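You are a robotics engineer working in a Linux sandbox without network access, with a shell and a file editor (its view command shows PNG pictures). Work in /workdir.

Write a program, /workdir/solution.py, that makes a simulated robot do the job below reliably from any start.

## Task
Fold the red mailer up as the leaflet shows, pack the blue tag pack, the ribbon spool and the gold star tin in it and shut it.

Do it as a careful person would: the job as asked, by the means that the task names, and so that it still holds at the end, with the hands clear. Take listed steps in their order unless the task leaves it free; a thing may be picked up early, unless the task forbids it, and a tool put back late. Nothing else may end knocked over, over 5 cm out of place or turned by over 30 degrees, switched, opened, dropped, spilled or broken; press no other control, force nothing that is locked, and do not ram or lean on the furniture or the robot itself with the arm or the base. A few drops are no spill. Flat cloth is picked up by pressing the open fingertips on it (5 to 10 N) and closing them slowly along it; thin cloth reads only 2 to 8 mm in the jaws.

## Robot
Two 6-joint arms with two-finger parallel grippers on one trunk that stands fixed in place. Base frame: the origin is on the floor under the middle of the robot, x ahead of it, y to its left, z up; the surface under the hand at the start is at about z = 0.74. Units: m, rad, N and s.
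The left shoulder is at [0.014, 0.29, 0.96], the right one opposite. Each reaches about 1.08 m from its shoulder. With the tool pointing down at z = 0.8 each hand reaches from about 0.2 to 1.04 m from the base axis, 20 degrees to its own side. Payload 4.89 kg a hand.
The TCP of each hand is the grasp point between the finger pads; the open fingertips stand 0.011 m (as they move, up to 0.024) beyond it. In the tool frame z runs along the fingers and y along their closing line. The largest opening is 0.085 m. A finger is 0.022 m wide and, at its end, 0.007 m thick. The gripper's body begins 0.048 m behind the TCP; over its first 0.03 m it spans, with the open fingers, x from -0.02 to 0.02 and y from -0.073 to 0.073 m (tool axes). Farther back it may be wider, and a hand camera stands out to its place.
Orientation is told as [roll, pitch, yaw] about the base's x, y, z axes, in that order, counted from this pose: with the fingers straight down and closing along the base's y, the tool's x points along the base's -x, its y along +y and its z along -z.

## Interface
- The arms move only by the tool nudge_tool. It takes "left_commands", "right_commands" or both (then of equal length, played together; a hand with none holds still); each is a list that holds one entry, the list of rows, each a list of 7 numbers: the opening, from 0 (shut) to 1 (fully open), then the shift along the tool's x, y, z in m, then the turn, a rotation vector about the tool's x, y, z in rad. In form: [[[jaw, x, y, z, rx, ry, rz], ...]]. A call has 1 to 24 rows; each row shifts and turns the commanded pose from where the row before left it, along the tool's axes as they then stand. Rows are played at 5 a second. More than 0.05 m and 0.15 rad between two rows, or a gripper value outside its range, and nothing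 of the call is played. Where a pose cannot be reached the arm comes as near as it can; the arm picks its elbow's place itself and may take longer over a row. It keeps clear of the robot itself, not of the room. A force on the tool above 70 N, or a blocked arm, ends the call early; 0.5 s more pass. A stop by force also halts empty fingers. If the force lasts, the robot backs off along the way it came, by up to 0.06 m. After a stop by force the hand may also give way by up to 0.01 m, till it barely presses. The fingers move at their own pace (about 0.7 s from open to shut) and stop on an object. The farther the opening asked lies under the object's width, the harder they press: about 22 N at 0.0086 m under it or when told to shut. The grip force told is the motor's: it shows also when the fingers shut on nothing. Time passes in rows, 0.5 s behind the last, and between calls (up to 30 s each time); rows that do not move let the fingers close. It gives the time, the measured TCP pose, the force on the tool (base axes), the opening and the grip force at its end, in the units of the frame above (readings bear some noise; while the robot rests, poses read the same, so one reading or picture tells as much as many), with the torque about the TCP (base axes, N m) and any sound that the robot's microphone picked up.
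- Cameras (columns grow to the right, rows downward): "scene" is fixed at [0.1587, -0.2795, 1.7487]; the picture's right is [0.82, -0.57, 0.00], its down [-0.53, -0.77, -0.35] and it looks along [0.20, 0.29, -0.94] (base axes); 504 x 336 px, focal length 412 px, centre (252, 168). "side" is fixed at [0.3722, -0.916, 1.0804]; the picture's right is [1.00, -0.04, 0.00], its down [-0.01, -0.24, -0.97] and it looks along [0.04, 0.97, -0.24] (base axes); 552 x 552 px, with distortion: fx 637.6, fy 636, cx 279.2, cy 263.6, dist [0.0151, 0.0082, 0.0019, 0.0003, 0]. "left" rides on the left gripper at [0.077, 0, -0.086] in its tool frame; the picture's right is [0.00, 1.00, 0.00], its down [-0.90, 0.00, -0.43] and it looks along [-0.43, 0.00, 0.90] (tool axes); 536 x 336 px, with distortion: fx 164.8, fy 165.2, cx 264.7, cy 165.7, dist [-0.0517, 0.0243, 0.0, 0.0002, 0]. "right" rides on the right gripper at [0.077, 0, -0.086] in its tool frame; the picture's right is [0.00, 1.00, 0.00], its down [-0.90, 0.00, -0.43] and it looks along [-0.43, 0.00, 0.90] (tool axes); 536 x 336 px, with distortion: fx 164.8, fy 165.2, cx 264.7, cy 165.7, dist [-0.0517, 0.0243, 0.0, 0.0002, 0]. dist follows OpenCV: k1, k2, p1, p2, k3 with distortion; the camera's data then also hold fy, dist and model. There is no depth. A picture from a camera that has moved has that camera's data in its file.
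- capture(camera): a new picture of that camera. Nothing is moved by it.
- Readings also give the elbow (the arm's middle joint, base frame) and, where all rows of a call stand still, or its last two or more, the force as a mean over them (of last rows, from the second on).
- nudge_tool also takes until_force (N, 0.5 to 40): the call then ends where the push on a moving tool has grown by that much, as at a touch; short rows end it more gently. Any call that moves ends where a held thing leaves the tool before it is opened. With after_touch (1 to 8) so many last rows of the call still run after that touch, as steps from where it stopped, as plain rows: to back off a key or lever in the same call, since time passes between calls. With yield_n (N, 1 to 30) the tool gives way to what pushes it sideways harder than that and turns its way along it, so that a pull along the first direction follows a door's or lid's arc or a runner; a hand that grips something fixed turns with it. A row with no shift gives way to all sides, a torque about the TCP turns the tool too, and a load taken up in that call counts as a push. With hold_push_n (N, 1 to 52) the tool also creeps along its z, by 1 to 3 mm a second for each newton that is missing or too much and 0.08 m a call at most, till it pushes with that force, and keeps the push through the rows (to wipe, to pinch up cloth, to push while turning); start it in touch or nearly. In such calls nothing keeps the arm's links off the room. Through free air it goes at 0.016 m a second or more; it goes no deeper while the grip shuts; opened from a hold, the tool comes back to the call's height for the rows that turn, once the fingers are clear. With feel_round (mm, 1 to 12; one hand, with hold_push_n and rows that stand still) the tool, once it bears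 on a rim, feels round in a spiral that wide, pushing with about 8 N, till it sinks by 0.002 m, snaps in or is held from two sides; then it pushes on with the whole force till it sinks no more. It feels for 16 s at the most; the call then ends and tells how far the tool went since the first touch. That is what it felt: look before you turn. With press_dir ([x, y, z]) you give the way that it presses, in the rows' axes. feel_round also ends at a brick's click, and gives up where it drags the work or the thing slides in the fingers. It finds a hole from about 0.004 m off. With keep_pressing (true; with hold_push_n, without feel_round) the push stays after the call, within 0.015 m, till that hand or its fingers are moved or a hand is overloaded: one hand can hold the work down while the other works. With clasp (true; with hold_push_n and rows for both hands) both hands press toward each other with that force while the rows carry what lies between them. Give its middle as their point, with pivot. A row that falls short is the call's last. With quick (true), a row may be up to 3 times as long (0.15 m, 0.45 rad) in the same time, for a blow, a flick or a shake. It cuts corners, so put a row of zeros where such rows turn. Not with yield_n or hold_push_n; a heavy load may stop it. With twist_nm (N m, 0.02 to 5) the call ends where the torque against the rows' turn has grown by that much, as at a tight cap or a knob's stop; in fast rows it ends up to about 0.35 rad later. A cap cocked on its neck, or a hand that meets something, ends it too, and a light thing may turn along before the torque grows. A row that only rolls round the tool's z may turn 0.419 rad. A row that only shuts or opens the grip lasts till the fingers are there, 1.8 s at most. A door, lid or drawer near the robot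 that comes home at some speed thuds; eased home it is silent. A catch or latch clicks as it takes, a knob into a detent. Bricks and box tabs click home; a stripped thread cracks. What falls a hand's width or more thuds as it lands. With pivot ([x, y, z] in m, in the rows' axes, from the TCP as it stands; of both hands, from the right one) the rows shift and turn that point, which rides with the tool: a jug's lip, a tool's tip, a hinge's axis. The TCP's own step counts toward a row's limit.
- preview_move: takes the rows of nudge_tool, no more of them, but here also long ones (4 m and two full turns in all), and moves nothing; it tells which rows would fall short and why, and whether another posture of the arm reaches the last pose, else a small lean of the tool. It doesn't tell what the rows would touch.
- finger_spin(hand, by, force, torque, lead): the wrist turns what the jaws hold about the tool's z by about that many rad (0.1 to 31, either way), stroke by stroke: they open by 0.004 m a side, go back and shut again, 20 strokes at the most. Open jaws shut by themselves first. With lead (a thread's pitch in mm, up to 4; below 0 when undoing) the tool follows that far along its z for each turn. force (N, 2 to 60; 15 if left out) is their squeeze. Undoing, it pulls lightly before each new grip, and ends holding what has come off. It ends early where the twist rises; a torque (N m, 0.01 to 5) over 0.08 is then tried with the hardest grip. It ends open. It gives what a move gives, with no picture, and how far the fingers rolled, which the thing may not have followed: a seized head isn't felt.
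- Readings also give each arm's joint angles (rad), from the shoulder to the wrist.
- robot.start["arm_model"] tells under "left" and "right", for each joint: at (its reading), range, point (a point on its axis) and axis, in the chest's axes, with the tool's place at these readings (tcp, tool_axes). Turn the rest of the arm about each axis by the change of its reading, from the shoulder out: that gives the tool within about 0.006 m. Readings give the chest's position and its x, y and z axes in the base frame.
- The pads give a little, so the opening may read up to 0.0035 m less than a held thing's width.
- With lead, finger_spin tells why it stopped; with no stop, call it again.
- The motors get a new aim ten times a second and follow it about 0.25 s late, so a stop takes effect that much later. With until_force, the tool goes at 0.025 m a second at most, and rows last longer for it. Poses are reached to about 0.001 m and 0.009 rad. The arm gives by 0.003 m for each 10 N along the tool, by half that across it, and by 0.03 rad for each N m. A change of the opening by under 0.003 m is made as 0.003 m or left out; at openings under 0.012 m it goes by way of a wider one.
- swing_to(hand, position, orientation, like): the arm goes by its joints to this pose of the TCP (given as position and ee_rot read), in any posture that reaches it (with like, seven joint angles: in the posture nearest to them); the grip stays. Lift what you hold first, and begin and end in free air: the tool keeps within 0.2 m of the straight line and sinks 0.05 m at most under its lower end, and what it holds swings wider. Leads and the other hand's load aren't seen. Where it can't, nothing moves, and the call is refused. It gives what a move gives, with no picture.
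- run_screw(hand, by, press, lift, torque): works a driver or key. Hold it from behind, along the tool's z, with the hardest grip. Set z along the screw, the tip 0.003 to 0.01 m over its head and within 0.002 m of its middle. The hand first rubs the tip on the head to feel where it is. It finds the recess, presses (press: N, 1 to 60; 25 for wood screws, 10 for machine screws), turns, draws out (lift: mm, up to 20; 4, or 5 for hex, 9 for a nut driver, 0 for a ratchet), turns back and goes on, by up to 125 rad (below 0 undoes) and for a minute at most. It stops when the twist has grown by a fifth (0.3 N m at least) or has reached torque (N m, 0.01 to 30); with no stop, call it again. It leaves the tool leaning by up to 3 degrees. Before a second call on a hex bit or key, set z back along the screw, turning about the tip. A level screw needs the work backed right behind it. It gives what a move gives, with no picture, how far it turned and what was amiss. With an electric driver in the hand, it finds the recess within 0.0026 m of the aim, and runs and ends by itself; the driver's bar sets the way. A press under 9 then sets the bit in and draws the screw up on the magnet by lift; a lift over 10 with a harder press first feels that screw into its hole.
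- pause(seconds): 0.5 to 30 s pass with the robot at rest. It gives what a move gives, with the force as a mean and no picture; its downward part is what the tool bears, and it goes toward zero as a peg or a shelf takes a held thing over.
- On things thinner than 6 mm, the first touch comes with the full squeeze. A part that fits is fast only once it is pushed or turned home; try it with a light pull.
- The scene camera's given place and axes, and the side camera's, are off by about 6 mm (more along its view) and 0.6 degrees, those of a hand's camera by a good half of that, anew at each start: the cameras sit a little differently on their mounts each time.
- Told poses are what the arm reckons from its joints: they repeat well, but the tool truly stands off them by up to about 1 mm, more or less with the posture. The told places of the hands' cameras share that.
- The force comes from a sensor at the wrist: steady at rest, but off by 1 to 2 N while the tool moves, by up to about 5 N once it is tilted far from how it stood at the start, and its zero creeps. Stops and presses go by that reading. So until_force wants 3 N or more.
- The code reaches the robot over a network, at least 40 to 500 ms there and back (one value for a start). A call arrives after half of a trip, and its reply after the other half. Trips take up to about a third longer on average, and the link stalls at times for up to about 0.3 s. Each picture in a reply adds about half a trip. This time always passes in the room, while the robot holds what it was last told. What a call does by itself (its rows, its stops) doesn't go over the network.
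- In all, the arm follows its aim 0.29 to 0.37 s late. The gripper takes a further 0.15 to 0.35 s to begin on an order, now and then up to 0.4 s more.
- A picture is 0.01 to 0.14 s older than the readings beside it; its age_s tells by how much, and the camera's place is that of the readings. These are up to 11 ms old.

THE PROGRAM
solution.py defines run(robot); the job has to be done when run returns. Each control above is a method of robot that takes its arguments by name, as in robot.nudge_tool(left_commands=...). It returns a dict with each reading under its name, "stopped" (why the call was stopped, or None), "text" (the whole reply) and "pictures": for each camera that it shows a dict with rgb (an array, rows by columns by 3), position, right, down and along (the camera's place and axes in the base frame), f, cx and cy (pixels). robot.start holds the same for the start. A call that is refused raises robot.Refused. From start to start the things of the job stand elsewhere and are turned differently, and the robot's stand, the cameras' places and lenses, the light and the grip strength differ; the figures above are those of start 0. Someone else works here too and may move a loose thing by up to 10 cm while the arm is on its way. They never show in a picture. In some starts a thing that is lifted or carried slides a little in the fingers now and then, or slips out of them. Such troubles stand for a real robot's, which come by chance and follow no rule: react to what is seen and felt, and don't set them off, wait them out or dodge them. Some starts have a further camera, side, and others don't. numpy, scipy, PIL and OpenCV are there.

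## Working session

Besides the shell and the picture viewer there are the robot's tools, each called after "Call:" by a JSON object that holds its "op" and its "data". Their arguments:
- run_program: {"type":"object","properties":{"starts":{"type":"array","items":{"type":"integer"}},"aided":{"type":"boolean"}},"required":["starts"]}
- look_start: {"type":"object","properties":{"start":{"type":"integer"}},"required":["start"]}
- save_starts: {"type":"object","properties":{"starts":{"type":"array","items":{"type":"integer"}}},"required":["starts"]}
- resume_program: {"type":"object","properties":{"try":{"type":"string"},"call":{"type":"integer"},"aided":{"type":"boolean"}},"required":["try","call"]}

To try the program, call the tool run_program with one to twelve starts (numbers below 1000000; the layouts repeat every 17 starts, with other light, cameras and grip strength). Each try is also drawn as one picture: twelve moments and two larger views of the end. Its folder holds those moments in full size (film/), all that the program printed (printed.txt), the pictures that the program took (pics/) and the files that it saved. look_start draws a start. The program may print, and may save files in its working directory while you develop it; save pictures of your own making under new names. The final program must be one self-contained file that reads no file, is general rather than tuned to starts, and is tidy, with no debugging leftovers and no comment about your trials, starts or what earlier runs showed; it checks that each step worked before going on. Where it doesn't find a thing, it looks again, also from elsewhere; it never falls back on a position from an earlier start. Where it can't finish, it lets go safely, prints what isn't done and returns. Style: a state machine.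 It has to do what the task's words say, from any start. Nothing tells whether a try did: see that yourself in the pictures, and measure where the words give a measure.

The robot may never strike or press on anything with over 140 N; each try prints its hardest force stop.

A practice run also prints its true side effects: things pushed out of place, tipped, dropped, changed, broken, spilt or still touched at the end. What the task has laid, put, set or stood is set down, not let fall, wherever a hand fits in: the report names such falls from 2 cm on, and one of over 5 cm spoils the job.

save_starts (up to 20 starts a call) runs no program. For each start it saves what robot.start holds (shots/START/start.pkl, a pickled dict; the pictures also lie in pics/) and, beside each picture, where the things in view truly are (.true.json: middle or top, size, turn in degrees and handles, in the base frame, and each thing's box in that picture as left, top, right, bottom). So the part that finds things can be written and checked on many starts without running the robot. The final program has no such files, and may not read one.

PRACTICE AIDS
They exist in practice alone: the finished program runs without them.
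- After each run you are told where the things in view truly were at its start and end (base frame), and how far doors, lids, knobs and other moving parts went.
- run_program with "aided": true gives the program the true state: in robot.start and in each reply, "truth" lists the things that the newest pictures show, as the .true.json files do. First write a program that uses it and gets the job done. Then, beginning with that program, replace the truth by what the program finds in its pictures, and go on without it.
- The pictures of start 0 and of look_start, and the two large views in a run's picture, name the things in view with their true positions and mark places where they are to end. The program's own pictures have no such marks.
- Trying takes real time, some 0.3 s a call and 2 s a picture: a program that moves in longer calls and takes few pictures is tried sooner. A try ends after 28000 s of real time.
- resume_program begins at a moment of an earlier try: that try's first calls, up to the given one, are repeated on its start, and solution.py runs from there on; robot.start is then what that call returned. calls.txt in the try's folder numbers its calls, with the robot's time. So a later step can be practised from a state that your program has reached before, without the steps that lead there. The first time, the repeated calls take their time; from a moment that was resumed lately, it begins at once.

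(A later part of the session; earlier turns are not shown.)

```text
truly, parts that move: red mailer lid turns from 90 (shut) to 0 (open) degrees: -0 at the start, -3 to 91.2 on the way, 91.2 at the end; red mailer tuck flap turns from 90 (shut) to 0 (open) degrees: -0 at the start, -6.6 to 107.3 on the way, 88.5 at the end; red mailer right lid wing turns from 90 (shut) to 0 (open) degrees: 0 at the start, 0 to 166.7 on the way, 95.8 at the end; red mailer back wall turns from 90 (shut) to 0 (open) degrees: -0 at the start, -0 to 161.4 on the way, 91 at the end; red mailer right back ear turns from 90 (shut) to 0 (open) degrees: 0 at the start, -74.4 to 151 on the way, 89.6 at the end; red mailer left lid wing turns from 90 (shut) to 0 (open) degrees: 0 at the start, 0 to 166.8 on the way, 96.6 at the end; red mailer left back ear turns from 90 (shut) to 0 (open) degrees: 0 at the start, -74.4 to 151.2 on the way, 89.6 at the end; red mailer right outer wall turns from 90 (shut) to 0 (open) degrees: 0 at the start, 0 to 90.4 on the way, 89.6 at the end
search
survey
raise lid
set wall back wall
raise front
  setback: the edge slipped off the finger
raise front
set wall front wall
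fold ears right
fold ears left
raise side left
roll side left
raise side right
roll side right
pack blue tag pack
make room
make room
pack ribbon spool
pack gold star tin
fold wing left
fold wing right
bend flap
shut lid
inspect
The mailer is folded, packed and shut.

start 347: the program ran to its end; ended at 635 s after 343 calls; force stops 0; side effects: none; picture: runs/073_start347/film.png
truly, at the start (base frame, m): red mailer middle [0.394, 0.166, 0.741], turned -89.0 degrees; blue tag pack middle [0.52, -0.183, 0.756], turned -85.0 degrees; red mailer inside top [0.398, 0.166, 0.743], turned -89.0 degrees; ribbon spool middle [0.341, -0.2, 0.756], turned -85.0 degrees; gold star tin middle [0.43, -0.191, 0.756], turned -85.0 degrees; red mailer lid middle [0.589, 0.169, 0.741], turned to -0.0 degrees (shut 90.0, open 0.0); red mailer left lid wing middle [0.588, 0.278, 0.741], turned to 0.0 degrees (shut 90.0, open 0.0); red mailer tuck flap middle [0.682, 0.17, 0.741], turned to -0.0 degrees (shut 90.0, open 0.0); red mailer back wall middle [0.493, 0.168, 0.741], turned to -0.0 degrees (shut 90.0, open 0.0); red mailer left back ear middle [0.49, 0.285, 0.741], turned to 0.0 degrees (shut 90.0, open 0.0); red mailer right lid wing middle [0.59, 0.059, 0.741], turned to 0.0 degrees (shut 90.0, open 0.0); mailer leaflet middle [0.909, 0.187, 0.873], turned -91.0 degrees; red mailer right back ear middle [0.493, 0.05, 0.741], turned to 0.0 degrees (shut 90.0, open 0.0); red mailer left outer wall middle [0.393, 0.296, 0.741], turned to 0.0 degrees (shut 90.0, open 0.0); red mailer left wall top middle [0.392, 0.336, 0.741], turned to 0.0 degrees (shut 90.0, open 0.0); goods board middle [0.43, -0.191, 0.744], turned -85.0 degrees
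truly, at the end (base frame, m): red mailer middle [0.613, 0.179, 0.741], turned -88.0 degrees; blue tag pack middle [0.616, 0.227, 0.751], turned 3.0 degrees; red mailer inside top [0.617, 0.179, 0.743], turned -88.0 degrees; ribbon spool middle [0.644, 0.163, 0.751], turned -83.0 degrees; gold star tin middle [0.589, 0.16, 0.751], turned -83.0 degrees; red mailer left wall top middle [0.609, 0.269, 0.814], turned to 92.5 degrees (shut 90.0, open 0.0); red mailer right wall top middle [0.616, 0.089, 0.814], turned to 91.9 degrees (shut 90.0, open 0.0); red mailer left front ear middle [0.575, 0.268, 0.777], turned to 89.5 degrees (shut 90.0, open 0.0); red mailer right front ear middle [0.582, 0.088, 0.777], turned to 89.5 degrees (shut 90.0, open 0.0); red mailer left outer wall middle [0.609, 0.273, 0.778], turned to 89.6 degrees (shut 90.0, open 0.0); red mailer right outer wall middle [0.616, 0.086, 0.778], turned to 89.6 degrees (shut 90.0, open 0.0); red mailer left lid wing middle [0.611, 0.258, 0.785], turned to 96.5 degrees (shut 90.0, open 0.0); red mailer right lid wing middle [0.617, 0.101, 0.785], turned to 97.1 degrees (shut 90.0, open 0.0); red mailer left inner wall middle [0.609, 0.266, 0.778], turned to 86.9 degrees (shut 90.0, open 0.0); red mailer right inner wall middle [0.616, 0.093, 0.778], turned to 87.6 degrees (shut 90.0, open 0.0); red mailer left back ear middle [0.642, 0.271, 0.776], turned to 89.6 degrees (shut 90.0, open 0.0)
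truly, parts that move: red mailer lid turns from 90 (shut) to 0 (open) degrees: -0 at the start, -3.6 to 91.2 on the way, 91.2 at the end; red mailer left lid wing turns from 90 (shut) to 0 (open) degrees: 0 at the start, 0 to 166.5 on the way, 96.5 at the end; red mailer tuck flap turns from 90 (shut) to 0 (open) degrees: -0 at the start, -6.3 to 107 on the way, 88.5 at the end; red mailer back wall turns from 90 (shut) to 0 (open) degrees: -0 at the start, -0 to 161.2 on the way, 91 at the end; red mailer left back ear turns from 90 (shut) to 0 (open) degrees: 0 at the start, -74 to 149.3 on the way, 89.6 at the end; red mailer right lid wing turns from 90 (shut) to 0 (open) degrees: 0 at the start, 0 to 166 on the way, 97.1 at the end; red mailer right back ear turns from 90 (shut) to 0 (open) degrees: 0 at the start, -74 to 151.6 on the way, 89.6 at the end; red mailer left outer wall turns from 90 (shut) to 0 (open) degrees: 0 at the start, 0 to 90.4 on the way, 89.6 at the end
search
survey
raise lid
set wall back wall
raise front
set wall front wall
fold ears right
fold ears left
raise side left
roll side left
raise side right
roll side right
pack blue tag pack
make room
make room
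pack ribbon spool
pack gold star tin
fold wing left
fold wing right
bend flap
shut lid
inspect
The mailer is folded, packed and shut.

start 373: the program ran to its end; ended at 704 s after 378 calls; force stops 0; side effects: none; picture: runs/073_start373/film.png
truly, at the start (base frame, m): red mailer middle [0.699, 0.136, 0.741], turned -129.0 degrees; blue tag pack middle [0.542, -0.188, 0.756], turned -148.0 degrees; red mailer inside top [0.702, 0.134, 0.743], turned -129.0 degrees; ribbon spool middle [0.446, -0.036, 0.756], turned -148.0 degrees; gold star tin middle [0.494, -0.112, 0.756], turned -148.0 degrees; goods board middle [0.494, -0.112, 0.744], turned -148.0 degrees; red mailer right front ear middle [0.55, 0.106, 0.741], turned to -0.0 degrees (shut 90.0, open 0.0); red mailer right inner wall middle [0.567, -0.026, 0.741], turned to 0.0 degrees (shut 90.0, open 0.0); red mailer front wall middle [0.623, 0.198, 0.741], turned to 0.0 degrees (shut 90.0, open 0.0); red mailer right wall top middle [0.592, 0.004, 0.741], turned to 0.0 degrees (shut 90.0, open 0.0); red mailer right outer wall middle [0.617, 0.035, 0.741], turned to 0.0 degrees (shut 90.0, open 0.0); red mailer left front ear middle [0.698, 0.288, 0.741], turned to -0.0 degrees (shut 90.0, open 0.0); red mailer right back ear middle [0.7, -0.016, 0.741], turned to 0.0 degrees (shut 90.0, open 0.0); red mailer right lid wing middle [0.781, -0.071, 0.741], turned to 0.0 degrees (shut 90.0, open 0.0); red mailer left outer wall middle [0.781, 0.237, 0.741], turned to 0.0 degrees (shut 90.0, open 0.0); red mailer back wall middle [0.775, 0.074, 0.741], turned to -0.0 degrees (shut 90.0, open 0.0)
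truly, at the end (base frame, m): red mailer middle [0.706, 0.085, 0.741], turned -75.0 degrees; blue tag pack middle [0.696, 0.132, 0.751], turned 18.0 degrees; red mailer inside top [0.71, 0.086, 0.743], turned -75.0 degrees; ribbon spool middle [0.737, 0.074, 0.751], turned -147.0 degrees; gold star tin middle [0.683, 0.061, 0.751], turned -147.0 degrees; red mailer right wall top middle [0.73, -0.002, 0.814], turned to 92.6 degrees (shut 90.0, open 0.0); red mailer left wall top middle [0.682, 0.172, 0.815], turned to 88.5 degrees (shut 90.0, open 0.0); red mailer right front ear middle [0.697, -0.011, 0.777], turned to 89.5 degrees (shut 90.0, open 0.0); red mailer left front ear middle [0.649, 0.163, 0.777], turned to 89.5 degrees (shut 90.0, open 0.0); red mailer right outer wall middle [0.731, -0.005, 0.778], turned to 89.6 degrees (shut 90.0, open 0.0); red mailer left outer wall middle [0.681, 0.175, 0.778], turned to 89.6 degrees (shut 90.0, open 0.0); red mailer right lid wing middle [0.728, 0.009, 0.785], turned to 95.9 degrees (shut 90.0, open 0.0); red mailer left lid wing middle [0.686, 0.162, 0.785], turned to 95.7 degrees (shut 90.0, open 0.0); red mailer right inner wall middle [0.729, 0.002, 0.778], turned to 86.8 degrees (shut 90.0, open 0.0); red mailer left inner wall middle [0.683, 0.168, 0.779], turned to 90.9 degrees (shut 90.0, open 0.0); red mailer right back ear middle [0.762, 0.007, 0.776], turned to 89.6 degrees (shut 90.0, open 0.0)
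truly, parts that move: red mailer right front ear turns from 90 (shut) to 0 (open) degrees: -0 at the start, -73 to 152.8 on the way, 89.5 at the end; red mailer right inner wall turns from 90 (shut) to 0 (open) degrees: 0 at the start, 0 to 128.4 on the way, 86.8 at the end; red mailer front wall turns from 90 (shut) to 0 (open) degrees: 0 at the start, 0 to 161.1 on the way, 89.3 at the end; red mailer right wall top turns from 90 (shut) to 0 (open) degrees: 0 at the start, -4.1 to 94.7 on the way, 92.6 at the end; red mailer right outer wall turns from 90 (shut) to 0 (open) degrees: 0 at the start, 0 to 90.4 on the way, 89.6 at the end; red mailer left front ear turns from 90 (shut) to 0 (open) degrees: -0 at the start, -73 to 152.6 on the way, 89.5 at the end; red mailer right back ear turns from 90 (shut) to 0 (open) degrees: 0 at the start, -73.5 to 150.7 on the way, 89.6 at the end; red mailer right lid wing turns from 90 (shut) to 0 (open) degrees: 0 at the start, 0 to 166.6 on the way, 95.9 at the end
search
survey
raise lid
set wall back wall
slide
slide
raise front
set wall front wall
fold ears right
fold ears left
raise side left
roll side left
raise side right
roll side right
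pack blue tag pack
make room
make room
pack ribbon spool
pack gold star tin
fold wing left
fold wing right
bend flap
shut lid
inspect
The mailer is folded, packed and shut.
```

```bash
cd /workdir && md5sum solution.py && cp solution.py dev/solution_073.py && rm -rf dev/src_073 && cp -r dev/src dev/src_073 && ls runs | tail -12 && ls runs/073_start356 runs/073_start356/film && grep -H -i "setback\|Not done\|stays there" runs/073_*/printed.txt
```

```text
4b744607d5c805aa512633f16ecd3711  solution.py
071_start339
072_start339
073_start340
073_start341
073_start342
073_start343
073_start344
073_start345
073_start346
073_start347
073_start356
073_start373
runs/073_start356:
calls.txt
film
film.png
pics
printed.txt
solution.py

runs/073_start356/film:
00_0s.png
01_42s.png
02_100s.png
03_150s.png
04_216s.png
05_307s.png
06_411s.png
07_464s.png
08_524s.png
09_559s.png
10_655s.png
11_729s.png
runs/073_start346/printed.txt:  setback: the edge slipped off the finger
runs/073_start356/printed.txt:  setback: the edge slipped off the finger
```

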